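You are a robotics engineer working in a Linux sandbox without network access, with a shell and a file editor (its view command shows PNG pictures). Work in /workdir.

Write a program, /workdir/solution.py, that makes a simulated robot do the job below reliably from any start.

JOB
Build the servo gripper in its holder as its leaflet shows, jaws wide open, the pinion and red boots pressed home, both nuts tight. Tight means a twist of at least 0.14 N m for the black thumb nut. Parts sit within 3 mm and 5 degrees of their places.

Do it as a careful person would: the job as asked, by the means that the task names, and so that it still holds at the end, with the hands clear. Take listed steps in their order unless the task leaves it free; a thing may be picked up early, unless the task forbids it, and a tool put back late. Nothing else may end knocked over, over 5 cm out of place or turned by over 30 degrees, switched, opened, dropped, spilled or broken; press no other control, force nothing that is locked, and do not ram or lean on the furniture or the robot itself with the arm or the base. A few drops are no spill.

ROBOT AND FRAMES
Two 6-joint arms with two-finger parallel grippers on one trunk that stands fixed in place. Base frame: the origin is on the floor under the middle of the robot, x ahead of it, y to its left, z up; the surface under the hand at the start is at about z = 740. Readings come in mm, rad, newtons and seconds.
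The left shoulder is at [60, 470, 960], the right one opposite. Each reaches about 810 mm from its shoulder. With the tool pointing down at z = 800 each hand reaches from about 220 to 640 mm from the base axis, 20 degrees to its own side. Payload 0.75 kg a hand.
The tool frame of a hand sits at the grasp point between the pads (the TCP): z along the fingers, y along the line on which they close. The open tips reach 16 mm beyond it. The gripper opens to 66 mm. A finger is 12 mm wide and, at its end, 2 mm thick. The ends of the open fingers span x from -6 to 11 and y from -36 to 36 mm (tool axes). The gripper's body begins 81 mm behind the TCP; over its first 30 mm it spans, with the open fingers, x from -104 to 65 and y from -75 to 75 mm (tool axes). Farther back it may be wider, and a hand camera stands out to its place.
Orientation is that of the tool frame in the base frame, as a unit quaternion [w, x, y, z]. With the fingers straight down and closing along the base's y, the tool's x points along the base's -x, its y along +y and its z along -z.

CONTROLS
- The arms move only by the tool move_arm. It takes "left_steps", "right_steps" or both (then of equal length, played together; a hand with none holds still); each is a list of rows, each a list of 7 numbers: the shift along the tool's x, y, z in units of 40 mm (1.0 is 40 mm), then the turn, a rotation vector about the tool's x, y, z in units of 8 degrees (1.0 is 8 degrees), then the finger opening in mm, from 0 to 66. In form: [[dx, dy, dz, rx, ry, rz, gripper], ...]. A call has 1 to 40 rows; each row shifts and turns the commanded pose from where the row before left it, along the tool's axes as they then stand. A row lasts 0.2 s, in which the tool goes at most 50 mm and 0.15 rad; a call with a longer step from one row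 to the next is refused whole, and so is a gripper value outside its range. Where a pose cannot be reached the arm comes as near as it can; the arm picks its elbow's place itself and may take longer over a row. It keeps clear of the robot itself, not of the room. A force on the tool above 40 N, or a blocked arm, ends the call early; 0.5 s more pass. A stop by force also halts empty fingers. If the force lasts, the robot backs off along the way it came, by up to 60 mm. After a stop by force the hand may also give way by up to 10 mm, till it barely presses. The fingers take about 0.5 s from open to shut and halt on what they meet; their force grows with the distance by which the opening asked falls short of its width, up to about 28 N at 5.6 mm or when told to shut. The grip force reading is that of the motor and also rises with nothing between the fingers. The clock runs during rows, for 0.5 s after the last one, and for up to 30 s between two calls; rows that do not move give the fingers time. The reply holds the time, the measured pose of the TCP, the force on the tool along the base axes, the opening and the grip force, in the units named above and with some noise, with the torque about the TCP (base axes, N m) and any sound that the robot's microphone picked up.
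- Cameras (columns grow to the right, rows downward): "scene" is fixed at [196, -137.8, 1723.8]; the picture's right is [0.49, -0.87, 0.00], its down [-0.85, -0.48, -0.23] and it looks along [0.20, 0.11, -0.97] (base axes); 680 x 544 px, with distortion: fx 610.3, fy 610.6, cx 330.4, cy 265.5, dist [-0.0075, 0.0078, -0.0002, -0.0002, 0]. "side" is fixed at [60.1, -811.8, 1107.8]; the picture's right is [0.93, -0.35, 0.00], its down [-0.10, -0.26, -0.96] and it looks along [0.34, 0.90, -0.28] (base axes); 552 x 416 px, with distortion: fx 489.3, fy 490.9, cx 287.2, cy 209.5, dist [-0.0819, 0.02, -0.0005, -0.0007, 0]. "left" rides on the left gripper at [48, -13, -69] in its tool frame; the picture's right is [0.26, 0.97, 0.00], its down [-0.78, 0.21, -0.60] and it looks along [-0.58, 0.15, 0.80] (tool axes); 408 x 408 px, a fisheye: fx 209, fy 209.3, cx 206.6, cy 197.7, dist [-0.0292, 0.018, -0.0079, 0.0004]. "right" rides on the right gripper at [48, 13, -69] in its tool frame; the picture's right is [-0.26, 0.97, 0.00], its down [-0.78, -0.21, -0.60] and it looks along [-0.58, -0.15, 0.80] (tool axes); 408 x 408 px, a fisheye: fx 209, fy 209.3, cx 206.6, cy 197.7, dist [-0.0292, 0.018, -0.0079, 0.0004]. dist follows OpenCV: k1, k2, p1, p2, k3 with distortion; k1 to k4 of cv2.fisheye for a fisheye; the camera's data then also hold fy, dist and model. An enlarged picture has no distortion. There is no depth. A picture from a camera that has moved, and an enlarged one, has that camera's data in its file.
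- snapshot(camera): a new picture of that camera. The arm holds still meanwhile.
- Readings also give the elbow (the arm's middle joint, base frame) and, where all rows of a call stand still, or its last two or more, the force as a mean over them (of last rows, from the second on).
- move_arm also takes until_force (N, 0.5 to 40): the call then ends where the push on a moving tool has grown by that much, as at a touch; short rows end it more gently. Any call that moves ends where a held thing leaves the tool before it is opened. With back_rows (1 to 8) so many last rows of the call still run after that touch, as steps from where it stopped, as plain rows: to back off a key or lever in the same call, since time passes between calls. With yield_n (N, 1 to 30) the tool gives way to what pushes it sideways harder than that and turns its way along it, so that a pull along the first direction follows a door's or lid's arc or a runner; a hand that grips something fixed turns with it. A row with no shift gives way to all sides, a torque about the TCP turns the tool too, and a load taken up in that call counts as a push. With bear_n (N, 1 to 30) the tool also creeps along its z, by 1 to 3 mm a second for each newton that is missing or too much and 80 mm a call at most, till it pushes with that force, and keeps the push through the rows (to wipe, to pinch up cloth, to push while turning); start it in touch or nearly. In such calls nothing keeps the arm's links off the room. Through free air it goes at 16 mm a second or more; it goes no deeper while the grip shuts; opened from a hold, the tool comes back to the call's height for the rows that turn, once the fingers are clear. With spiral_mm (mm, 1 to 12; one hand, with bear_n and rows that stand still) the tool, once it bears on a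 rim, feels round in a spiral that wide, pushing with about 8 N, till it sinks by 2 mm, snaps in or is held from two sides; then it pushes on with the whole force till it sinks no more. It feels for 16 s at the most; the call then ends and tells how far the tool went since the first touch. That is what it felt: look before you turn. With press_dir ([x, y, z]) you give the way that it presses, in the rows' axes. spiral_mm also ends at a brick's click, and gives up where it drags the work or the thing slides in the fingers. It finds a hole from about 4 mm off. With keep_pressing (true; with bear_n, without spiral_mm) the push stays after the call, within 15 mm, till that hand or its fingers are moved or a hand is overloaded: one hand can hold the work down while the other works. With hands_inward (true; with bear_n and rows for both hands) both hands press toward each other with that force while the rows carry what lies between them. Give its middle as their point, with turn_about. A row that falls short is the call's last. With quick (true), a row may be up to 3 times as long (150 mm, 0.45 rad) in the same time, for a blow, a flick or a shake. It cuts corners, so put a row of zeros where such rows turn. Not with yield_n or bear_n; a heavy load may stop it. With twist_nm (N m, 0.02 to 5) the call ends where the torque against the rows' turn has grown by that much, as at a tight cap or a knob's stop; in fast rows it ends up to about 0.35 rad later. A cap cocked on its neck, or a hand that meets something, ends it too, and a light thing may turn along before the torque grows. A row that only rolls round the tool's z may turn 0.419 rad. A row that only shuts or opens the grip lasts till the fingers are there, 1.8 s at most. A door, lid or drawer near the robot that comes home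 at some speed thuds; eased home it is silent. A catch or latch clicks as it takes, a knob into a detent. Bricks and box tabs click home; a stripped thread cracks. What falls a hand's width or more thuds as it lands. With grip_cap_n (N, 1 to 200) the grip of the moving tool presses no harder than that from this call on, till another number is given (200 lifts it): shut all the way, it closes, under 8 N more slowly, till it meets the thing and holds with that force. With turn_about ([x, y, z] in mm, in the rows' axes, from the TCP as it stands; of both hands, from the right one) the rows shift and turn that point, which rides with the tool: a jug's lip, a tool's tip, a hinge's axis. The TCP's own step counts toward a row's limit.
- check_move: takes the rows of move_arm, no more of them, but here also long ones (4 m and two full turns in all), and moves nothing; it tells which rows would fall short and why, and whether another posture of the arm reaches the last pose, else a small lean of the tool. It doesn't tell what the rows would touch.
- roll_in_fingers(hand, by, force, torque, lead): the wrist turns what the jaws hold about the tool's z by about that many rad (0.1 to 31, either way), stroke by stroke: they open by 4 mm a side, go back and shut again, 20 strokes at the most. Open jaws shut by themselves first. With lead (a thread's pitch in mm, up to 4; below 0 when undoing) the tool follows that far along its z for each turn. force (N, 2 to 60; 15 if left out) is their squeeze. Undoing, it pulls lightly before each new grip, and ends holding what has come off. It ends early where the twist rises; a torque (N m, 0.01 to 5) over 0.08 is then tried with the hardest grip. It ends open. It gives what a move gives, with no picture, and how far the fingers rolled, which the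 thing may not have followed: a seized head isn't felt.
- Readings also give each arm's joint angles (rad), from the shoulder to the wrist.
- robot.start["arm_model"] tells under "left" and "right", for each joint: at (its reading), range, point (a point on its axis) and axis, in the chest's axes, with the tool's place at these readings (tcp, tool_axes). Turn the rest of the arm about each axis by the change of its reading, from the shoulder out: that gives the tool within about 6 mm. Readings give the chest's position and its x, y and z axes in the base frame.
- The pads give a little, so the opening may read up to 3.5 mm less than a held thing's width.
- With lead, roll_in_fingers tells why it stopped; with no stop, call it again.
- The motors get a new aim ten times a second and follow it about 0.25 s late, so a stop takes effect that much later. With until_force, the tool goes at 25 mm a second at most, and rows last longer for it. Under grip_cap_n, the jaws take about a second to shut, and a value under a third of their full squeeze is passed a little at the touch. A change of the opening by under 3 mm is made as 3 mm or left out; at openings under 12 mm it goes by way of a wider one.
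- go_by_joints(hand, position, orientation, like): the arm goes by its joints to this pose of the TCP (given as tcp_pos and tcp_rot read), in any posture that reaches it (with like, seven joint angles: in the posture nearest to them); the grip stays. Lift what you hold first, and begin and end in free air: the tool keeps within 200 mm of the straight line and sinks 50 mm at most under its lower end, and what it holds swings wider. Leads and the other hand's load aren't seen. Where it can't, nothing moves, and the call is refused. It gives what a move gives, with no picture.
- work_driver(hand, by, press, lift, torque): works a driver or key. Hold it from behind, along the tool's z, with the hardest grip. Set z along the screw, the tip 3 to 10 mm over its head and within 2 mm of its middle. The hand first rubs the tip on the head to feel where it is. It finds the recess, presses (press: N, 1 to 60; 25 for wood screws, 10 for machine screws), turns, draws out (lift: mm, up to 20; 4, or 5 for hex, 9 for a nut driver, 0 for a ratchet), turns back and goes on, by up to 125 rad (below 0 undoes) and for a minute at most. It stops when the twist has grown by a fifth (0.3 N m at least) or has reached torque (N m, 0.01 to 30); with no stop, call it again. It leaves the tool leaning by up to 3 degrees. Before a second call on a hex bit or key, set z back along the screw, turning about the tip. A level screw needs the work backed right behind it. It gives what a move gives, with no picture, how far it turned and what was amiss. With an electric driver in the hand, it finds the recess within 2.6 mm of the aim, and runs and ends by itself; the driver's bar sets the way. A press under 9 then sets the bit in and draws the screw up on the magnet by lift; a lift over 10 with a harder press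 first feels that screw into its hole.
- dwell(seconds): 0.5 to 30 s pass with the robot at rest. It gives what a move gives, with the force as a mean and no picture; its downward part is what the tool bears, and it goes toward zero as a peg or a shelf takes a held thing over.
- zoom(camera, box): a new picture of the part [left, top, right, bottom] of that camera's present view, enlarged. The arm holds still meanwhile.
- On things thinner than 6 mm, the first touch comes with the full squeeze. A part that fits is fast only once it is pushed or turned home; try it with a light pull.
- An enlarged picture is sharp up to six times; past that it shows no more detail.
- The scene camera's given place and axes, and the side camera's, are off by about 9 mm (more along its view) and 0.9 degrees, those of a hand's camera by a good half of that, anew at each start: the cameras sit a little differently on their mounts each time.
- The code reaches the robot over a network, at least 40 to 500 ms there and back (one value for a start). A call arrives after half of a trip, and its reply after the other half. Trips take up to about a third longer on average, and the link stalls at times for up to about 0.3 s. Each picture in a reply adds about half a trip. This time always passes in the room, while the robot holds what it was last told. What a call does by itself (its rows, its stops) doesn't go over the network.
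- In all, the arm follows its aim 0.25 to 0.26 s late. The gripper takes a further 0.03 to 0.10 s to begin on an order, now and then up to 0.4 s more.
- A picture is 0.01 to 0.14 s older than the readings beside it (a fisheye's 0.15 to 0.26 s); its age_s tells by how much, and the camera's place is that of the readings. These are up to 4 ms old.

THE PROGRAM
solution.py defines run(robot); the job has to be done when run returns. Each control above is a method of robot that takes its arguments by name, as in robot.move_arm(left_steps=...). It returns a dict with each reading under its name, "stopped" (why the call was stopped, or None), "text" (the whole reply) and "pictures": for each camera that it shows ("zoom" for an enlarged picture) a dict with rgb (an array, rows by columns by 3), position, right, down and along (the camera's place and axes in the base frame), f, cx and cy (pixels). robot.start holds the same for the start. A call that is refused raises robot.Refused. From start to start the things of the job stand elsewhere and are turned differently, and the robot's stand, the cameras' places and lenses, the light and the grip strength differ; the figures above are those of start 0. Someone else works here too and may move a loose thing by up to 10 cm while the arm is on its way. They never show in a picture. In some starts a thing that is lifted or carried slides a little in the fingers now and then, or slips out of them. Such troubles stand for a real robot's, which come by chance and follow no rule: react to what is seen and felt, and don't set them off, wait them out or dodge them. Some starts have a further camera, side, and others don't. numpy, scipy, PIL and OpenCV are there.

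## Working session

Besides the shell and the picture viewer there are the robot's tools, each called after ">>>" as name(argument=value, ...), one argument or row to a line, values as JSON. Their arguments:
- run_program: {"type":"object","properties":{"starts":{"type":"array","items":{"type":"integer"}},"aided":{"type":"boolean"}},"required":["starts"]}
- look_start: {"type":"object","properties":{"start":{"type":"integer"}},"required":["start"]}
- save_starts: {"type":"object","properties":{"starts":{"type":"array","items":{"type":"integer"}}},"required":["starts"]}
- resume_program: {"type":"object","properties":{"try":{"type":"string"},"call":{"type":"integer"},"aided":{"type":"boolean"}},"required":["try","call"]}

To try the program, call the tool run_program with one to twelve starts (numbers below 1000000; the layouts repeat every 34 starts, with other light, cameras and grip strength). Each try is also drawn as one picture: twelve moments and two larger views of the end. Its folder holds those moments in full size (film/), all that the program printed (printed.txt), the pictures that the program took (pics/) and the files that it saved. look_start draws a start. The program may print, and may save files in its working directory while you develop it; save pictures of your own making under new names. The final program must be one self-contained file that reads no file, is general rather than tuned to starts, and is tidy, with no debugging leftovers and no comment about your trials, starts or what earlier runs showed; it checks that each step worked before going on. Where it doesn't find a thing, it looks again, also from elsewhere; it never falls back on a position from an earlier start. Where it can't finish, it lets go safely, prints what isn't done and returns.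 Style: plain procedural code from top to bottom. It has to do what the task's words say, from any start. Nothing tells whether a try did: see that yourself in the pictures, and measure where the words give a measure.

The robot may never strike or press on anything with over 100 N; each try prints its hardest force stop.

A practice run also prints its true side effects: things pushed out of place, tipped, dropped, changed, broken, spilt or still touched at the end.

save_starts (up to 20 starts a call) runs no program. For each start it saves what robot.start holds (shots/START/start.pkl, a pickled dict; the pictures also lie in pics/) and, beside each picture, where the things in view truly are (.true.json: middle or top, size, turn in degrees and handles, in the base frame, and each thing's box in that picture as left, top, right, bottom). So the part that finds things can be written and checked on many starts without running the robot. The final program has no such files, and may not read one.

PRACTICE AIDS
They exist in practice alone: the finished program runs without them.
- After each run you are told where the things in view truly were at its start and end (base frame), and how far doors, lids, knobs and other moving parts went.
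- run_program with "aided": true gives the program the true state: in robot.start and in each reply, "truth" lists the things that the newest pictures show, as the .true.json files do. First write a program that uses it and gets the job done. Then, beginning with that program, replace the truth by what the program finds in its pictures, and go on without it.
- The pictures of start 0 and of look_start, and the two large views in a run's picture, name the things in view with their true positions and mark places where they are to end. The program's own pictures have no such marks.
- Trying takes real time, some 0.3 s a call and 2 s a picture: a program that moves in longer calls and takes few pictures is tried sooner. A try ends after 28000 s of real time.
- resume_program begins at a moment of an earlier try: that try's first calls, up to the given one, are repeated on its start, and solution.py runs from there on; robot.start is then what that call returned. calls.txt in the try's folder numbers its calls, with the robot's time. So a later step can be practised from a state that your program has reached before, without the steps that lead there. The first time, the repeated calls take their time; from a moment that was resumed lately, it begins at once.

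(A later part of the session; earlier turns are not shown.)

```bash
cd /workdir && cat src/j_handling.py src/m_run.py
```

```text
# ---------------------------------------------------------------------------
# Taking parts and setting them down
# ---------------------------------------------------------------------------

LOOK_HEIGHT = 45.0

# The shifts and turns of the tool frame in which a part can slide between the pads.
ALONG_PADS = np.array([1, 0, 1, 0, 1, 0])

# The hardest squeeze for each kind, in newtons. A rubber boot has to stay open for its post.
SQUEEZE = {kind: 200 for kind in HOLDS} | {"boot": 9}


def look_in_hand(work, arm, mm, degrees):
    """Find how the part sits in the fingers, searching farther if it has slid. Tells whether it was found."""
    kind, before = arm["holds"]["kind"], arm["in hand"]
    tool, best = inverse(true_mount(work, arm)), {"found": 0.0}
    pivot = tool @ shift(TIP)
    about_up = (true_tool(work, arm)[2, :3] if arm["grasp"]["use"] == "askew" else np.zeros(3)) * 15 * DEG
    for mm, degrees, turns in ((mm, degrees, 1), (7, 9, 5)):
        view = take_view(work, arm["hand"], apply(true_tool(work, arm) @ before, SHAPES[kind]["corners"]), 3 + 2 * mm)
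        starts = [np.eye(4)] + [turn(axis * k) for axis in (np.array([0, degrees * DEG, 0]), about_up)
                                for k in range(-turns, turns + 1) if k and axis.any()]
        screens = hand_screens(work, view, load=False) + placed(inverse(true_camera(work, view)) @ holder_pose(work), built_bodies(work))
        fit = locate(view, [(SHAPES[kind], tool @ before)], pivot,
                     spread([mm, 0.8, mm], [1.0 + 8 * about_up.any(), 2 * degrees, 1.0 + 8 * about_up.any()]), screens,
                     [about(pivot, start) for start in starts], 2.5 * mm, keep=2 + turns)
        note("in hand", "found %.2f n %d" % (fit["found"], fit["count"]), six(from_six(fit["six"])))  #D
        sketch(view, "in hand", [(SHAPES[kind], fit["motion"] @ tool @ before)], screens)  #D
        if fit["count"] > 20 and fit["found"] > best["found"] + 0.04:
            best = fit
        if best["found"] > max(1.3 * EDGES_NEEDED[kind], 0.8 * arm["best found"]):
            break
    if best["found"] < max(EDGES_NEEDED[kind], 0.55 * arm["best found"]):
        return False
    arm["in hand"], arm["best found"] = about(shift(TIP), from_six(best["six"])) @ before, best["found"]
    return True


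def grasp_pose(work, arm, part, grasp):
    """Where the tool has to be for the grasp and how far it may open; or None, if the grasp does not work there."""
    bodies = obstacles(work, but=part)
    choices = [(*best_hold(work, arm, part["kind"], part["pose"], grasp, bodies, gap - less, lenient=True), gap, more)
               for gap, more in ((APPROACH_GAP, 0), (TIGHT_GAP, TIGHT_COST)) for less in (0, 1)]
    cost, part["pose"], gap, _ = min(choices, key=lambda choice: choice[0] + choice[3])
    return None if cost > 29 else (part["pose"] @ grasp["pose"], min(grasp["width"] + 2 * gap, WIDE_OPEN))


def grip(work, arm, kind):
    """Shut the fingers on a part. Gives their opening."""
    set_grip(work, arm, 0, 2, grip_cap_n=SQUEEZE[kind])
    for _ in range(3 if SQUEEZE[kind] < 28 else 0):
        before = arm["opening"]
        if before - set_grip(work, arm, 0, 2) < 0.6:
            break
    return arm["opening"]


def hover_over(work, arm, part, grasp):
    """Bring the hand over a loose part and look where it lies now. Gives the grasp's pose and opening, or None."""
    approach = grasp_pose(work, arm, part, grasp)
    for _ in range(3):
        if approach is None:
            break
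        travel(work, arm, lifted(approach[0], LOOK_HEIGHT), WIDE_OPEN)
        off = look_at_part(work, arm["hand"], part, 5, 8)
        if off is not None and off > 2:
            off = look_at_part(work, arm["hand"], part, 1.5, 3)
        if off is None:
            lose(part)
            break
        approach = grasp_pose(work, arm, part, grasp)
        if approach is not None and np.linalg.norm(miss(work, arm, approach[0])[1]) < 35 * DEG:
            return approach
    return None


def squared_up(in_hand):
    """A box that is gripped askew turns till its nearest face lies against a pad."""
    normal = max([*in_hand[:3, :3].T, *-in_hand[:3, :3].T], key=lambda normal: normal[1])
    return about(shift(TIP), turn(unit(np.cross(normal, [0, 1, 0])) * np.arccos(min(normal[1], 1)))) @ in_hand


def pick_up(work, arm, part, grasp):
    """Take a loose part and lift it off the table. Tells whether it is seen in the fingers."""
    make_room(work, arm)
    approach = hover_over(work, arm, part, grasp)
    if approach is None:
        return False
    pose, opening = approach
    glide(work, arm, lifted(pose, 24), 6.0, grip=opening)
    if settle(work, arm, pose, (14, 5, 0)):
        look_at_part(work, arm["hand"], part, 1.5, 3)
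        width = grip(work, arm, part["kind"])
        note("gripped", width, grasp["width"], truth(part["kind"]))  #D
        if max(grasp["width"] * (1 if grasp["use"] == "build" else 0.6) - 5.5, 0.3) < width < grasp["width"] + 1.5:
            slip = to_six(inverse(true_tool(work, arm) @ shift(TIP)) @ part["pose"] @ grasp["pose"] @ shift(TIP))
            note("slip", six(from_six(slip)))  #D
            in_hand = about(shift(TIP), from_six(slip * ALONG_PADS)) @ inverse(grasp["pose"])
            arm.update({"holds": part, "width": width, "grasp": grasp, "best found": 0.0,
                        "in hand": squared_up(in_hand) if width < grasp["width"] - 4 else in_hand})
            part["state"] = "held"
            glide(work, arm, lifted(true_tool(work, arm), 25), 6.0)
            return look_in_hand(work, arm, 1.0, 1.5)
        set_grip(work, arm, opening)
    glide(work, arm, within_reach(arm, lifted(true_tool(work, arm), 30)), 8.0)
    lose(part)
    return False


def carrying_to(arm, pose):
    """Where the tool has to be for the held part to have this pose."""
    return pose @ inverse(arm["in hand"])


def hold_for(work, arm, pose):
    """The cost of having the held part at a pose, and the pose, turned as its symmetry allows and as the hand needs it.

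    The hold counts as the planned one unless the part has slid in the fingers.
    """
    grasp = arm["grasp"]
    slid = to_six(inverse(grasp["pose"] @ shift(TIP)) @ inverse(arm["in hand"]) @ shift(TIP))
    if np.linalg.norm(slid[[3, 5]]) < 11 * DEG:
        slid = slid * ALONG_PADS
    if np.linalg.norm(slid[:3]) > 5.5 or np.linalg.norm(slid[3:]) > 5 * DEG:
        grasp = dict(grasp, pose=grasp["pose"] @ about(shift(TIP), from_six(slid)))
    return best_hold(work, arm, arm["holds"]["kind"], pose, grasp, obstacles(work), RELEASE_GAP - 1, lenient=True)


def let_go(work, arm, width):
    """Open the fingers a little and draw them off upward."""
    ease_off(work, arm)
    start = true_tool(work, arm)
    set_grip(work, arm, min(width + 2 * RELEASE_GAP + 2, WIDE_OPEN), grip_cap_n=200)
    note("opened", miss(work, arm, start)[0].round(1), arm["force"].round())  #D
    arm.update(holds=None, bound=False)
    nudge(work, arm, lifted(start, 8))
    glide(work, arm, within_reach(arm, lifted(start, 40)), 8.0)


def any_spot(work, arm):
    """The best pose on the free mat for the part as it is held."""
    part = arm["holds"]
    as_taken = shift(-part["pose"][:3, 3]) @ part["pose"]
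    choices = [(hold_for(work, arm, spot)[0] + 8 * (rest is as_taken), spot) for place in free_places(work, part)[:6]
               for rest in [*RESTS[part["kind"]], as_taken] for spot in lying_at(work, part["kind"], place, [rest], 30)]
    return min(choices, key=lambda choice: choice[0], default=(0, part["pose"]))[1]


def lower_onto(work, arm, spot, seen):
    """Lower the held part onto a spot of the table. Tells whether it got there or met something on the way."""
    pose = carrying_to(arm, spot)
    lowest = apply(pose, np.vstack([HAND_CORNERS, finger_points(arm["width"])]))[:, 2].min()
    pose = lifted(pose, max(0.0, table_height(work) + 1 - lowest))
    if seen:
        sink(work, arm, pose, (14, 4))
    arm["bound"] = True
    sink(work, arm, pose, (-2.5,) if seen else np.arange(25.5, -3, -4))
    return arm["force"][2] > 7 or miss(work, arm, pose)[0][2] > -5


def set_down(work, arm, spot=None):
    """Stand the held part on the table; by touch alone, if it is not seen in the fingers."""
    part = arm["holds"]
    for tries_left in (3, 2, 1, 0):
        if spot is None or hold_for(work, arm, spot)[0] > 29:
            spot = any_spot(work, arm)
        spot = hold_for(work, arm, spot)[1]
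        travel(work, arm, lifted(carrying_to(arm, spot), 30))
        seen = look_in_hand(work, arm, 2.5, 4)
        if tries_left > 1 and hold_for(work, arm, spot)[0] > 29:
            continue
        if lower_onto(work, arm, spot, seen) or not tries_left:
            break
        note("SET DOWN SHORT", six(spot))  #D
        work["shunned"].append(middle_of(part["kind"], spot)[:2])
        arm["bound"], spot = False, None
    let_go(work, arm, max(arm["width"], arm["grasp"]["width"] - 1))
    part.update(state="loose", pose=spot)
    if not seen or look_at_part(work, arm["hand"], part, 3, 6) is None:
        lose(part)


def free_hands(work):
    """After a slip or a failed try: set down what the fingers still pinch, and go clear."""
    for arm in work["arms"].values():
        while arm["holds"]:
            part, arm["width"] = arm["holds"], 0.0
            try:
                ease_off(work, arm)
                arm["bound"] = False
                if set_grip(work, arm, 0, 3) > 1.0:
                    arm["width"] = arm["opening"]
                    glide(work, arm, within_reach(arm, lifted(true_tool(work, arm), 25)), 6.0)
                    set_down(work, arm)
                else:
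                    arm["holds"] = None
                    lose(part)
            except Slipped:
                continue
        arm["bound"] = False
        rise(work, arm)
# ---------------------------------------------------------------------------
# The job
# ---------------------------------------------------------------------------

TRIES_PER_STEP = 12


def set_up(work):
    """Find the holder and learn each arm's offsets. Tells whether that worked."""
    if not any(find_holder(work) for _ in range(3)):
        return False
    return all(any(calibrate(work, arm) for _ in range(2)) for arm in work["arms"].values())


def avoid(work, arm, kind, tool):
    """Holding that kind of part at this pose of the tool has failed, so plans will prefer other ways."""
    work["failed"].append({"hand": arm["hand"], "kind": kind, "tool": tool})


def move_part(work, parts, seat, detour=False):
    """Take the handiest of the parts, and build it in or set it down on its way there."""
    plans = [(plan(work, part, holder_pose(work) @ seat, detour), part) for part in parts]
    plans = [(*choice, part) for choice, part in plans if choice]
    if not plans:
        for part in parts:
            part.update(pose=None, last=None)
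        return
    _, arm, grasp, spot, part = min(plans, key=lambda choice: choice[0])
    try:
        if not pick_up(work, arm, part, grasp):
            note("PICK FAILED", part["kind"], truth(part["kind"]))  #D
            avoid(work, arm, part["kind"], last_seen(part) @ grasp["pose"])
        elif spot is not None:
            set_down(work, arm, spot)
        else:
            pose = hold_for(work, arm, holder_pose(work) @ seat)[1]
            build_in(work, arm, seat)
            if part["state"] != "built":
                note("BUILD FAILED", part["kind"], part["state"], truth(part["kind"]))  #D
                avoid(work, arm, part["kind"], pose @ grasp["pose"])
    except Slipped:
        note("SLIPPED", part["kind"], arm["opening"], truth(part["kind"]))  #D
        housing_touched(work)
    free_hands(work)


def fetch_early(work):
    """Bring forward each part behind the holder that will be hard to get at once more is built."""
    loose = [part for part in work["parts"] if part["state"] == "loose" and part["pose"] is not None]
    for part in loose:
        x, y, _ = middle_of(part["kind"], part["pose"]) - holder_pose(work)[:3, 3]
        if x > -20 and abs(y) < 170:
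            number = max(number for number, (kind, _) in enumerate(STEPS) if kind == part["kind"])
            later = dict(work, parts=loose + [{"kind": kind, "state": "built", "seat": seat} for kind, seat in STEPS[:number]])
            cost = pick_costs(later, part).min()
            note("later", part["kind"], (round(x), round(y)), "%.1f" % cost)  #D
            if cost > TIGHT_COST + 0.5 and cost > pick_costs(work, part).min() + 2:
                move_part(work, [part], STEPS[number][1], detour=True)
                return True
    return False


def part_in(work, kind, seat):
    """The part that is in the seat, or None. One that has dropped into it counts as built in."""
    for part in work["parts"]:
        if part["kind"] == kind and part["state"] == "loose" and part["pose"] is not None:
            if is_seated(kind, apart(kind, holder_pose(work) @ seat, part["pose"])):
                part.update(state="built", seat=seat, snapped=False, home=False)
        if part["kind"] == kind and part["state"] == "built" and np.linalg.norm((part["seat"] - seat)[:2, 3]) < 20:
            return part
    return None


def make_fast(work, part):
    """Press or screw a seated part home, or slide its jaw open. Tells whether it is as it should be."""
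    if part["kind"] in ("pinion", "boot") and not part["home"]:
        part["home"] = push_home(work, part)
        return part["home"]
    if part["kind"] == "nut":
        return tighten(work, part, 3)
    return part["kind"] != "rack" or keep_open(work, part)


def do_step(work, kind, seat):
    """One step of the leaflet. Tells whether it is done."""
    for attempt in range(TRIES_PER_STEP):
        if part_in(work, kind, seat) is None:
            picture = survey(work)
            if attempt == 0:
                work["before"] = picture
            if kind == "boot":
                find_jaw(work, seat)
            if attempt < 4 and kind in ("servo", "rack") and fetch_early(work):
                continue
            check_survey(work, DEV["truth"]) if attempt == 0 and kind == "servo" else None  #D
        seat = seat_now(work, kind, seat)
        if part_in(work, kind, seat) is None:
            move_part(work, [part for part in work["parts"] if part["kind"] == kind and part["state"] == "loose"
                             and part["pose"] is not None], seat)
        part = part_in(work, kind, seat)
        if part is not None and make_fast(work, part):
            return True
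    return False


def built(work, kind):
    return [part for part in work["parts"] if part["kind"] == kind and part["state"] == "built"]


def build(work):
    """Follow the leaflet. Gives what is not done, or None."""
    if not set_up(work):
        return "nothing is built: the holder was not found, or the hands' cameras could not make it out"
    for number, (kind, seat) in enumerate(STEPS):
        if not do_step(work, kind, seat):
            return "not built in: " + ", ".join(kind for kind, _ in STEPS[number:])
        note("STEP", kind, truth(kind), truth("holder"))  #D
        checkpoint(work, "done " + kind)  #D
        if kind == "nut" and len(built(work, "nut")) == 2:
            first = min(built(work, "nut"), key=lambda part: np.linalg.norm(part["seat"][:3, 3] - STEPS[number - 1][1][:3, 3]))
            if not any(tighten(work, first, 2) for _ in range(2)):
                return "a nut is not tight, and the boots are not on"
    if not all([keep_open(work, part) for part in built(work, "boot")]):
        return "a jaw is not wide open"
    return None


def run(robot):
    work = start_work(robot)
    work["parts"] = [{"kind": kind, "state": "loose", "pose": None, "last": None, "height": 6.0} for kind, _ in STEPS]
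    try:
        undone = build(work)
    except robot.Refused as refusal:
        undone = "stopped, since the robot refused a move: %s" % refusal
    free_hands(work)
    make_room(work)
    print(undone or "The gripper is built.")
```

```bash
cd /workdir && cat src/k_steps.py src/l_nuts.py
```

```text
# ---------------------------------------------------------------------------
# Building in
# ---------------------------------------------------------------------------

JAW_OPEN, BOOT_HEIGHT = 39.6, 29.6

# The leaflet's steps in their order, with each part's seat in the housing's frame.
STEPS = [("servo", shift(10, 0, 7.7)), ("plate", shift(0, 0, 45)), ("pinion", shift(0, 0, 45.5)),
         ("rack", shift(JAW_OPEN, 0, 49)), ("rack", turn_z(np.pi) @ shift(JAW_OPEN, 0, 49)), ("cover", shift(0, 0, 57)),
         ("nut", shift(0, STUD_Y, 65)), ("nut", shift(0, -STUD_Y, 65)),
         ("boot", shift(JAW_OPEN, 0, 49 + BOOT_HEIGHT)), ("boot", turn_z(np.pi) @ shift(JAW_OPEN, 0, 49 + BOOT_HEIGHT))]

# For each kind: how high over its seat it first touches, how far it has to sink from there to be in,
# and how high it may stand once it is let go.
ENTRY = {"servo": 25.5, "plate": 28, "pinion": 4.5, "rack": 9, "cover": 16, "nut": 8, "boot": 20.5}
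ENTERED = {kind: 4.2 for kind in ENTRY} | {"pinion": 2.6}
STANDS_HIGH = {kind: 2.8 for kind in ENTRY} | {"pinion": 4.5, "nut": 9.5, "boot": 14}

# For each kind: how truly it has to be aimed in mm, and how far from its middle that still counts.
FITS = {"servo": (0.3, 20), "plate": (0.25, 33), "pinion": (0.25, 12), "rack": (0.3, 35), "cover": (0.25, 33),
        "nut": (0.25, 0), "boot": (0.5, 10)}
OFFSETS = [(0, 0), (0, 0), (0.8, 0), (-0.8, 0), (0, 0.8), (0, -0.8), (1.1, 1.1), (-1.1, -1.1), (1.1, -1.1), (-1.1, 1.1)]


def over_seat(work, arm, seat, height):
    return carrying_to(arm, lifted(holder_pose(work) @ seat, height))


def seat_miss(work, arm, seat):
    """How the held part lies against its seat, along the holder's axes."""
    pose = inverse(holder_pose(work)) @ true_tool(work, arm) @ arm["in hand"]
    return np.concatenate([pose[:3, 3] - seat[:3, 3], to_six(pose @ inverse(seat))[3:]])


def look_at_built(work, camera, part, heights=(0,)):
    """How a part that was built in lies against its seat, along the seat's axes, or None if it is not seen there."""
    kind, pose = part["kind"], holder_pose(work) @ part["seat"]
    slides = 12 if kind in ("rack", "boot") else 2
    view = take_view(work, camera, swept(apply(pose, SHAPES[kind]["corners"]), heights), 6 + slides)
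    to_camera = inverse(true_camera(work, view))
    screens = hand_screens(work, view) + placed(to_camera @ holder_pose(work), built_bodies(work, but=part))
    pivot = to_camera @ pose
    starts = [about(pivot, shift(along, 0, height)) for height in heights for along in ((0, -6, 6) if slides > 2 else (0,))]
    fit = locate(view, [(SHAPES[kind], pivot)], pivot, spread([slides, 1.0, 1.5 + max(heights)], 2), screens, starts, 4)
    note("built", kind, camera, "found %.2f n %d" % (fit["found"], fit["count"]), six(from_six(fit["six"])))  #D
    sketch(view, "built", [(SHAPES[kind], fit["motion"] @ pivot)], screens)  #D
    return fit["six"] if fit["found"] > EDGES_NEEDED[kind] and fit["count"] > 20 else None


def look_at_seated(work, camera, part):
    """Like look_at_built, for a part that may still stand high."""
    look_at_housing(work, camera)
    return look_at_built(work, camera, part, np.arange(0, STANDS_HIGH[part["kind"]], 3.5))


def is_seated(kind, off):
    """Whether a part that lies so far off its seat is in it, if not yet pressed or screwed home or slid open."""
    if off is None:
        return False
    along = 14 if kind in ("rack", "boot") else 2.8
    turned = abs(off[5]) if SYMMETRY[kind] <= 2 else 0
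    return (abs(off[0]) < along and abs(off[1]) < 2.8 and -4 < off[2] < STANDS_HIGH[kind]
            and max(np.hypot(*off[3:5]), turned) < (9 if kind in ("nut", "boot") else 4.5) * DEG)


def confirm_seated(work, arm, part):
    """Like look_at_seated. Where the first view has the part off its seat, two more views have their say."""
    offs = [look_at_seated(work, arm["hand"], part)]
    for swing in () if is_seated(part["kind"], offs[0]) else (35, -35):
        camera = go_and_look(work, (holder_pose(work) @ part["seat"])[:3, 3], swing, 100)
        offs.append(look_at_seated(work, camera, part) if camera else None)
    seen = [off for off in offs if off is not None]
    return np.median(seen, axis=0) if len(seen) > len(offs) / 2 else None


def jaw_parts(work, seat):
    """The rack and the boot that are built in on the seat's side."""
    return [part for part in work["parts"] if part["state"] == "built" and part["kind"] in ("rack", "boot")
            and part["seat"][0, 3] * seat[0, 3] > 0]


def jaw_place(work, camera, seat):
    """Look how far out the jaw on the seat's side has slid, and keep that in mind. Gives how far, or None."""
    parts = sorted(jaw_parts(work, seat), key=lambda part: part["kind"])
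    off = look_at_built(work, camera, parts[0])
    if not is_seated(parts[0]["kind"], off):
        return None
    place = min(abs((parts[0]["seat"] @ from_six(off))[0, 3]), JAW_OPEN + 1.2)
    for part in parts:
        part["seat"] = shift(np.sign(seat[0, 3]) * place - part["seat"][0, 3], 0, 0) @ part["seat"]
    return place


def find_jaw(work, seat):
    """Like jaw_place, from the scene camera and else from a hand."""
    make_room(work)
    look_at_housing(work, "scene")
    place = jaw_place(work, "scene", seat)
    for swing in (0, 40, -40):
        camera = go_and_look(work, (holder_pose(work) @ seat)[:3, 3], swing, 100) if place is None else None
        if camera:
            look_at_housing(work, camera)
            place = jaw_place(work, camera, seat)
    return place


def seat_now(work, kind, seat):
    """A boot's seat goes with its rack."""
    if kind != "boot":
        return seat
    return shift(jaw_parts(work, seat)[0]["seat"][0, 3] - seat[0, 3], 0, 0) @ seat


def look_again(work, arm, seat, mm, degrees):
    """Look at the held part and at where it is to go. Tells whether it is still held so that it can go there."""
    seen = look_in_hand(work, arm, mm, degrees)
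    look_at_housing(work, arm["hand"])
    return seen and hold_for(work, arm, holder_pose(work) @ seat)[0] < 29


def bring_over(work, arm, seat):
    """Bring the held part close over its seat. Gives the seat, turned as the hand needs it, or None if it can't go in."""
    kind, (cost, pose) = arm["holds"]["kind"], hold_for(work, arm, holder_pose(work) @ seat)
    if cost > 29:
        return None
    angles = stroke_range(work, arm, lifted(pose, 5), arm["grasp"], 3.0) if kind == "nut" else []
    seat = inverse(holder_pose(work)) @ pose @ turn_z(angles[len(angles) // 4] if len(angles) else 0)
    travel(work, arm, over_seat(work, arm, seat, ENTRY[kind] + 22))
    if not look_again(work, arm, seat, 2.5, 4):
        return None
    if kind == "boot":
        jaw_place(work, arm["hand"], seat)
        seat = seat_now(work, kind, seat)
    sink(work, arm, over_seat(work, arm, seat, ENTRY[kind]), (11,), arm["in hand"][:3, 3])
    return seat if look_again(work, arm, seat, 0.6, 1) else None


def peck(work, arm, seat, offset):
    """One try to get the held part started in its seat, so far off the seat's axis. Tells whether it went in."""
    kind, point = arm["holds"]["kind"], arm["in hand"][:3, 3]
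    pose = over_seat(work, arm, shift(*offset, 0) @ seat, ENTRY[kind])
    take_aim(work, arm, pose, point, *FITS[kind])
    arm["bound"] = True
    for depth in (3.5, 6.0, None):
        if depth:
            swing_by(work, arm, miss(work, arm, pose, point)[0][2] - depth, point)
        else:
            rub(work, arm, pose, point, FITS[kind][1])
        note("peck", offset, depth, six(from_six(seat_miss(work, arm, lifted(seat, ENTRY[kind])))), arm["force"].round())  #D
        if miss(work, arm, pose, point)[0][2] > ENTERED[kind]:
            return True
    return kind == "nut"


def slide_down(work, arm, seat):
    """Lower a part that has gone in for as far as it slides. Gives its height over the seat."""
    kind, point = arm["holds"]["kind"], arm["in hand"][:3, 3]
    height, stalls = seat_miss(work, arm, seat)[2], 0
    while height > 0.3 and stalls < 3:
        before = height
        nudge(work, arm, over_seat(work, arm, seat, max(height - 6, -3.5)), point)
        height = seat_miss(work, arm, seat)[2]
        note("slid", six(from_six(seat_miss(work, arm, seat))), arm["force"].round())  #D
        if before - height < 1.5 and height < (6 if kind == "boot" else 2.5):
            break
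        if before - height < 1.5:
            rub(work, arm, over_seat(work, arm, seat, 0), point, FITS[kind][1], 4.0)
            height, stalls = seat_miss(work, arm, seat)[2], stalls + 1
            note("rubbed", six(from_six(seat_miss(work, arm, seat))), arm["force"].round())  #D
    return height


def draw_out(work, arm, seat):
    """Lift the held part clear of its seat again."""
    kind, point = arm["holds"]["kind"], arm["in hand"][:3, 3]
    ease_off(work, arm)
    for up in np.arange(seat_miss(work, arm, seat)[2] + 6, ENTRY[kind], 6):
        nudge(work, arm, over_seat(work, arm, seat, up), point)
    swing_by(work, arm, ENTRY[kind] + 5 - seat_miss(work, arm, seat)[2], point)
    arm["bound"] = False


def lower_in(work, arm, seat):
    """Get the held part into its seat. Tells whether it went down far enough."""
    kind = arm["holds"]["kind"]
    for offset in OFFSETS:
        sink(work, arm, over_seat(work, arm, seat, ENTRY[kind]), (5,), arm["in hand"][:3, 3])
        entered = peck(work, arm, seat, offset)
        housing_touched(work)
        peek(work, "peck")  #D
        if entered:
            look_again(work, arm, seat, 0.6, 1.5)
            if kind == "nut":
                entered = np.hypot(*seat_miss(work, arm, seat)[:2]) < 3
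            else:
                entered = slide_down(work, arm, seat) < STANDS_HIGH[kind]
        if entered:
            return True
        draw_out(work, arm, seat)
        if not look_again(work, arm, seat, 1.0, 3):
            break
    return False


def press_till_snap(work, arm, point, forces, least):
    """Press harder and harder till a snap has been heard, and with so many newtons at least."""
    for newtons in forces:
        if newtons > least and "snap" in work["heard"] or press_down(work, arm, newtons, point):
            break
        note("pressed", newtons, apply(inverse(holder_pose(work)) @ true_tool(work, arm), point).round(1), arm["force"], repr(work["heard"]))  #D


def push_outward(work, arm, tool, seat):
    """Slide the jaw that the fingers hold against its end stop. The tool's pose is that for a jaw at JAW_OPEN."""
    for beyond in (1.5, 3.5):
        nudge(work, arm, shift(holder_pose(work)[:3, 0] * np.sign(seat[0, 3]) * beyond) @ tool)
        note("opened out", apply(inverse(holder_pose(work)), -miss(work, arm, tool)[0] + holder_pose(work)[:3, 3]).round(1), arm["force"].round())  #D


def wide_open(seat):
    """The seat of a rack or a boot with its jaw wide open."""
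    return shift(np.sign(seat[0, 3]) * JAW_OPEN - seat[0, 3], 0, 0) @ seat


def build_in(work, arm, seat):
    """Put the held part into its seat and let go of it. If it does not go in, the hand keeps it."""
    part = arm["holds"]
    kind, seat = part["kind"], bring_over(work, arm, seat)
    work["heard"] = ""
    if seat is None or not lower_in(work, arm, seat @ shift(-1.2 * (kind == "rack"), 0, 0)):
        return
    if kind in ("pinion", "boot"):
        press_till_snap(work, arm, arm["in hand"][:3, 3], (8, 12, 16) if kind == "pinion" else (7,), 16)
        ease_off(work, arm)
    if kind in ("rack", "boot"):
        seat = wide_open(seat)
        push_outward(work, arm, over_seat(work, arm, seat, seat_miss(work, arm, seat)[2] - 1), seat)
    if kind == "nut":
        start_thread(work, arm, seat)
    let_go(work, arm, max(arm["width"], arm["grasp"]["width"] - 1))
    snapped = "snap" in work["heard"]
    part.update(state="built", seat=seat, pose=holder_pose(work) @ seat, snapped=snapped, home=snapped and kind == "pinion")
    peek(work, "let go")  #D
    if not is_seated(kind, confirm_seated(work, arm, part)):
        lose(part)


def push_home(work, part):
    """Press a part that stands on its seat home with the shut fingertips. Tells whether it is home."""
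    pose = holder_pose(work) @ part["seat"]
    top, own = pose @ shift(0, 0, SHAPES[part["kind"]]["high"][2]), (SHAPES[part["kind"]], lifted(pose, -2))
    grasps = grasps_in(np.eye(4), [(0, 0, 0, heading, 0, 0) for heading in range(0, 360, 20)], np.arange(0, 51, 10))
    choices = [(posture_cost(arm, top @ grasp["pose"]) + 3 * grasp["cost"], arm, grasp) for arm in work["arms"].values() for grasp in grasps]
    choices.sort(key=lambda choice: choice[0])
    _, arm, grasp = min(choices[:40], key=lambda choice: choice[0] + crowding_cost(
        work, obstacles(work, but=part), own, top @ choice[2]["pose"], 0))
    make_room(work, arm)
    travel(work, arm, lifted(top @ grasp["pose"], 38), 0)
    off = look_at_seated(work, arm["hand"], part)
    off = np.zeros(6) if off is None else off
    tool = holder_pose(work) @ part["seat"] @ shift(off[0], 0, SHAPES[part["kind"]]["high"][2]) @ grasp["pose"]
    height, work["heard"] = max(off[2], 0), "snap" if part["snapped"] else ""
    sink(work, arm, tool, (height + 14, height + 5))
    arm["bound"] = True
    sink(work, arm, tool, np.arange(height, -3, -3))
    press_till_snap(work, arm, TIP, (10, 15, 20, 24, 28, 31), 20)
    height = -miss(work, arm, tool)[0][2]
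    peek(work, "pushed")  #D
    ease_off(work, arm)
    arm["bound"] = False
    housing_touched(work)
    glide(work, arm, within_reach(arm, lifted(tool, 35)), 8.0)
    note("pushed", height, repr(work["heard"]), truth(part["kind"]))  #D
    part["snapped"] = "snap" in work["heard"]
    return height < (3.0 if part["snapped"] else 0.8)


def open_jaw(work, part):
    """Take a jaw by its post or its boot and slide it wide open."""
    holds = list(itertools.product(work["arms"].values(), GRASPS[part["kind"]]))
    costs = hold_costs(work, part, holder_pose(work) @ part["seat"], APPROACH_GAP - 1, ("build",)) + [grasp["cost"] for _, grasp in holds]
    if costs.min() == np.inf:
        return
    arm, grasp = holds[np.argmin(costs)]
    pose = best_hold(work, arm, part["kind"], holder_pose(work) @ part["seat"], grasp, obstacles(work, but=part), APPROACH_GAP - 1)[1]
    in_seat = inverse(holder_pose(work) @ part["seat"]) @ pose @ grasp["pose"]
    make_room(work, arm)
    travel(work, arm, lifted(pose @ grasp["pose"], LOOK_HEIGHT), min(grasp["width"] + 2 * APPROACH_GAP, WIDE_OPEN))
    look_at_housing(work, arm["hand"])
    jaw_place(work, arm["hand"], part["seat"])
    if settle(work, arm, holder_pose(work) @ part["seat"] @ in_seat, (24, 14, 5, 0)):
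        arm["bound"] = True
        grip(work, arm, part["kind"])
        push_outward(work, arm, holder_pose(work) @ wide_open(part["seat"]) @ in_seat, part["seat"])
        housing_touched(work)
    let_go(work, arm, grasp["width"])


def keep_open(work, part):
    """See to it that a jaw is wide open. Tells whether it is."""
    for tries_left in (2, 1, 0):
        place = find_jaw(work, part["seat"])
        note("jaw", place, truth("rack"), truth("holder"))  #D
        if place is None or place > JAW_OPEN - (0.8 if tries_left == 2 else 1.5):
            return place is not None
        if tries_left:
            open_jaw(work, part)
    return False
# ---------------------------------------------------------------------------
# Running a nut down. The studs lie too far off for a hand that points straight
# down, so the leaning hand swings about the stud's axis, stroke by stroke.
# ---------------------------------------------------------------------------

PITCH, STROKE_GAP, TIGHT_TWIST = 1.0, 4.5, 0.14
STROKE_ANGLES = -np.arange(144) * 2.5 * DEG
POST_EDGES = block(-6, 6, -8, 8, 28, 49.5)["edges"][::2, :3]

# Grasps for the strokes. The high ones keep the fingers farther from the jaws' posts.
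STROKE_GRASPS = (grasps_in(np.eye(4), [(0, 0, 8, 0, 21.4, 0)], np.arange(0, 56, 5))
                 + grasps_in(np.eye(4), [(2, 0, 10, 0, 21.4, 1.0)], np.arange(25, 51, 2.5)))


def post_room(work, tools, width):
    """For each pose of the tool, how far its fingers stay from the jaws' posts, shut and open."""
    posts = np.vstack([apply(holder_pose(work) @ part["seat"], POST_EDGES) for part in work["parts"]
                       if part["kind"] == "rack" and part["state"] == "built"])
    points = (posts - tools[:, None, :3, 3]) @ tools[:, :3, :3]
    points[..., 1] = np.abs(points[..., 1])
    rooms = [depth_outside(FINGERS[1]["solids"], points.reshape(-1, 3) - [0, half, 0]).reshape(len(tools), -1).min(axis=1)
             for half in (width / 2 - 0.5, width / 2 + STROKE_GAP)]
    return np.minimum(*rooms)


def stroke_runs(work, arm, pose, grasp, room, reach=np.inf):
    """Over two clockwise turns of a nut's pose, the unbroken runs of angles at which the grasp works."""
    nut = (SHAPES["nut"], pose)
    bodies = [body for body in obstacles(work) if body[0] is not nut[0] or np.linalg.norm((body[1] - pose)[:2, 3]) > 10]
    tools = np.array([pose @ turn_z(angle) @ grasp["pose"] for angle in STROKE_ANGLES])
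    works = (posture_cost(arm, tools) < 6) & (post_room(work, tools, grasp["width"]) > room)
    works &= np.linalg.norm(wrist_of(arm, tools), axis=1) < reach
    for k in np.nonzero(works[::2])[0] * 2:
        works[k:k + 2] &= crowding_cost(work, bodies, nut, tools[k], grasp["width"] + 2 * STROKE_GAP) < 6
    joints, runs = joints_for(arm, tools), [[]]
    for turns, k in itertools.product((0, 1), range(len(tools))):
        if not works[k] or np.abs(joints[k] - joints[k - 1]).max() > 0.13:
            runs.append([])
        if works[k]:
            runs[-1].append(STROKE_ANGLES[k] - 2 * np.pi * turns)
    return runs


def stroke_range(work, arm, pose, grasp, room, reach=np.inf):
    return np.array(max(stroke_runs(work, arm, pose, grasp, room, reach), key=len))


def in_rows(angles):
    """A run of angles, thinned out to one for each row."""
    return np.linspace(angles[0], angles[-1], (len(angles) + 1) // 3 + 1)


def best_stroke(work, pose):
    """The arm, the grasp and the angles for the widest strokes, up to half a turn; None if there is no room for any."""
    for room, reach, enough in ((3.5, 590, 12), (2.5, 592, 10), (1.2, 593, 7), (0.5, 595, 5), (0.5, np.inf, 3)):
        choices = [(arm, grasp, stroke_range(work, arm, pose, grasp, room, reach)) for arm in work["arms"].values() for grasp in STROKE_GRASPS]
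        choices = [choice for choice in choices if len(choice[2]) > enough]
        note(room, sorted([(len(r) * 2.5 - 2.5, a["hand"][0], round(np.arccos(-g["pose"][2, 2]) / DEG, 1), round(apply(g["pose"], TIP)[0])) for a, g, r in choices])[::-1][:6])  #D
        if choices:
            arm, grasp, angles = max(choices, key=lambda choice: np.log(min(len(choice[2]), 85)) - 0.2 * choice[1]["cost"])
            return arm, grasp, in_rows(angles[max(len(angles) - 73, 0) // 2:][:73])
    return None


def stroke_path(arm, pose, grasp, angles):
    """Joint angles for the hand to follow the nut through these turns, down its thread."""
    return np.array([reachable_joints(arm, lifted(pose, (angle - angles[0]) * PITCH / (2 * np.pi)) @ turn_z(angle) @ grasp["pose"])
                     for angle in angles])


def start_thread(work, arm, seat):
    """Turn the nut that has just been set on its stud as far as the hand goes."""
    pose = holder_pose(work) @ lifted(seat, seat_miss(work, arm, seat)[2] - 3)
    angles = in_rows(np.append(0.0, stroke_runs(work, arm, lifted(pose, 3), arm["grasp"], 2.0)[0][1:85]))
    note("start thread", angles[[0, -1]] / DEG, truth("nut"))  #D
    follow(work, arm, stroke_path(arm, pose, {"pose": inverse(arm["in hand"])}, angles))
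    note("started", arm["force"].round(), arm["torque"], truth("nut"))  #D


def feel_stroke(work, arm, path, step, idle=None):
    """Follow a stroke so many rows at a time. Gives the twist after each piece, and whether the nut was firm.

    It is firm when the twist exceeds that of the idle stroke, or when the fingers walk off it.
    """
    twists = []
    for first in range(1, len(path), step):
        piece = path[first:first + step]
        stopped = follow(work, arm, piece)
        twists.append(arm["torque"][2])
        walked = np.linalg.norm(miss(work, arm, tool_pose(arm, piece[-1]))[0][:2])
        note("  piece", "%.2f idle %.2f walked %.1f" % (twists[-1], -9 if idle is None else idle[len(twists) - 1], walked), arm["opening"], arm["force"].round(), [t[1] for t in truth("nut")], [t[3][0] for t in truth("nut")], [t[0][1] for t in truth("rack")])  #D
        if idle is not None and (stopped or walked > 4 or twists[-1] - idle[len(twists) - 1] > TIGHT_TWIST):
            return twists, True
    return twists, False


def tighten(work, part, firm_strokes):
    """Turn a nut down till so many strokes in a row have found it firm. Tells whether it is tight on its seat."""
    stroke = best_stroke(work, holder_pose(work) @ part["seat"])
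    if stroke is None:
        return False
    arm, grasp, angles = stroke
    opening, drop = grasp["width"] + 2 * STROKE_GAP, (angles[0] - angles[-1]) * PITCH / (2 * np.pi)

    def nut_pose(height):
        return holder_pose(work) @ lifted(part["seat"], height)

    def tool_at(height, angle):
        return nut_pose(height) @ turn_z(angle) @ grasp["pose"]

    make_room(work, arm)
    travel(work, arm, tool_at(34, angles[0]), opening)
    look_at_housing(work, arm["hand"])
    height = part["height"]
    note("tighten", arm["hand"], describe(grasp), angles[[0, -1]] / DEG, height)  #D
    sink(work, arm, tool_at(height, angles[0]), (12, 4, 0))
    idle, firm, turned = None, 0, 0.0
    while firm < firm_strokes and turned < part["height"] + 3.5:
        if not any(settle(work, arm, tool_at(height, angles[0]), ()) for _ in range(3)):
            break
        near_seat = height < 2.0
        if near_seat and idle is None:
            idle = feel_stroke(work, arm, stroke_path(arm, nut_pose(height), grasp, angles), 4)[0]
            reached = len(angles) - 1
        else:
            arm["bound"] = True
            if not -4.5 < grip(work, arm, "nut") - grasp["width"] < 1.5:
                break
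            level = height - miss(work, arm, tool_at(height, angles[0]))[0][2] - 1.5
            path = stroke_path(arm, nut_pose(level), grasp, angles)
            twists, is_firm = feel_stroke(work, arm, path, 4 if near_seat else len(path), idle)
            reached = min(4 * len(twists), len(angles) - 1) if near_seat else len(angles) - 1
            firm = firm + 1 if is_firm else 0
            turned += drop * max(reached / (len(angles) - 1), 0.3)
            height = max(height - drop * reached / (len(angles) - 1), 0)
            set_grip(work, arm, opening)
            arm["bound"] = False
        if firm < firm_strokes:
            if np.abs(miss(work, arm, tool_at(height, angles[reached]))[0][:2]).max() > 2.5:
                nudge(work, arm, tool_at(height, angles[reached]))
            follow(work, arm, stroke_path(arm, nut_pose(height), grasp, angles)[reached - 1::-1])
            note("back", miss(work, arm, tool_at(height, angles[0]))[0].round(1), arm["force"].round(), [t[1] for t in truth("nut")])  #D
    let_go(work, arm, grasp["width"] + 1)
    housing_touched(work)
    off = look_at_seated(work, arm["hand"], part)
    peek(work, "tightened")  #D
    part["height"] = height if off is None else max(off[2], 0)
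    if not is_seated("nut", off) and firm < firm_strokes:
        lose(part)
    return firm >= firm_strokes and part["height"] < 2.5
```

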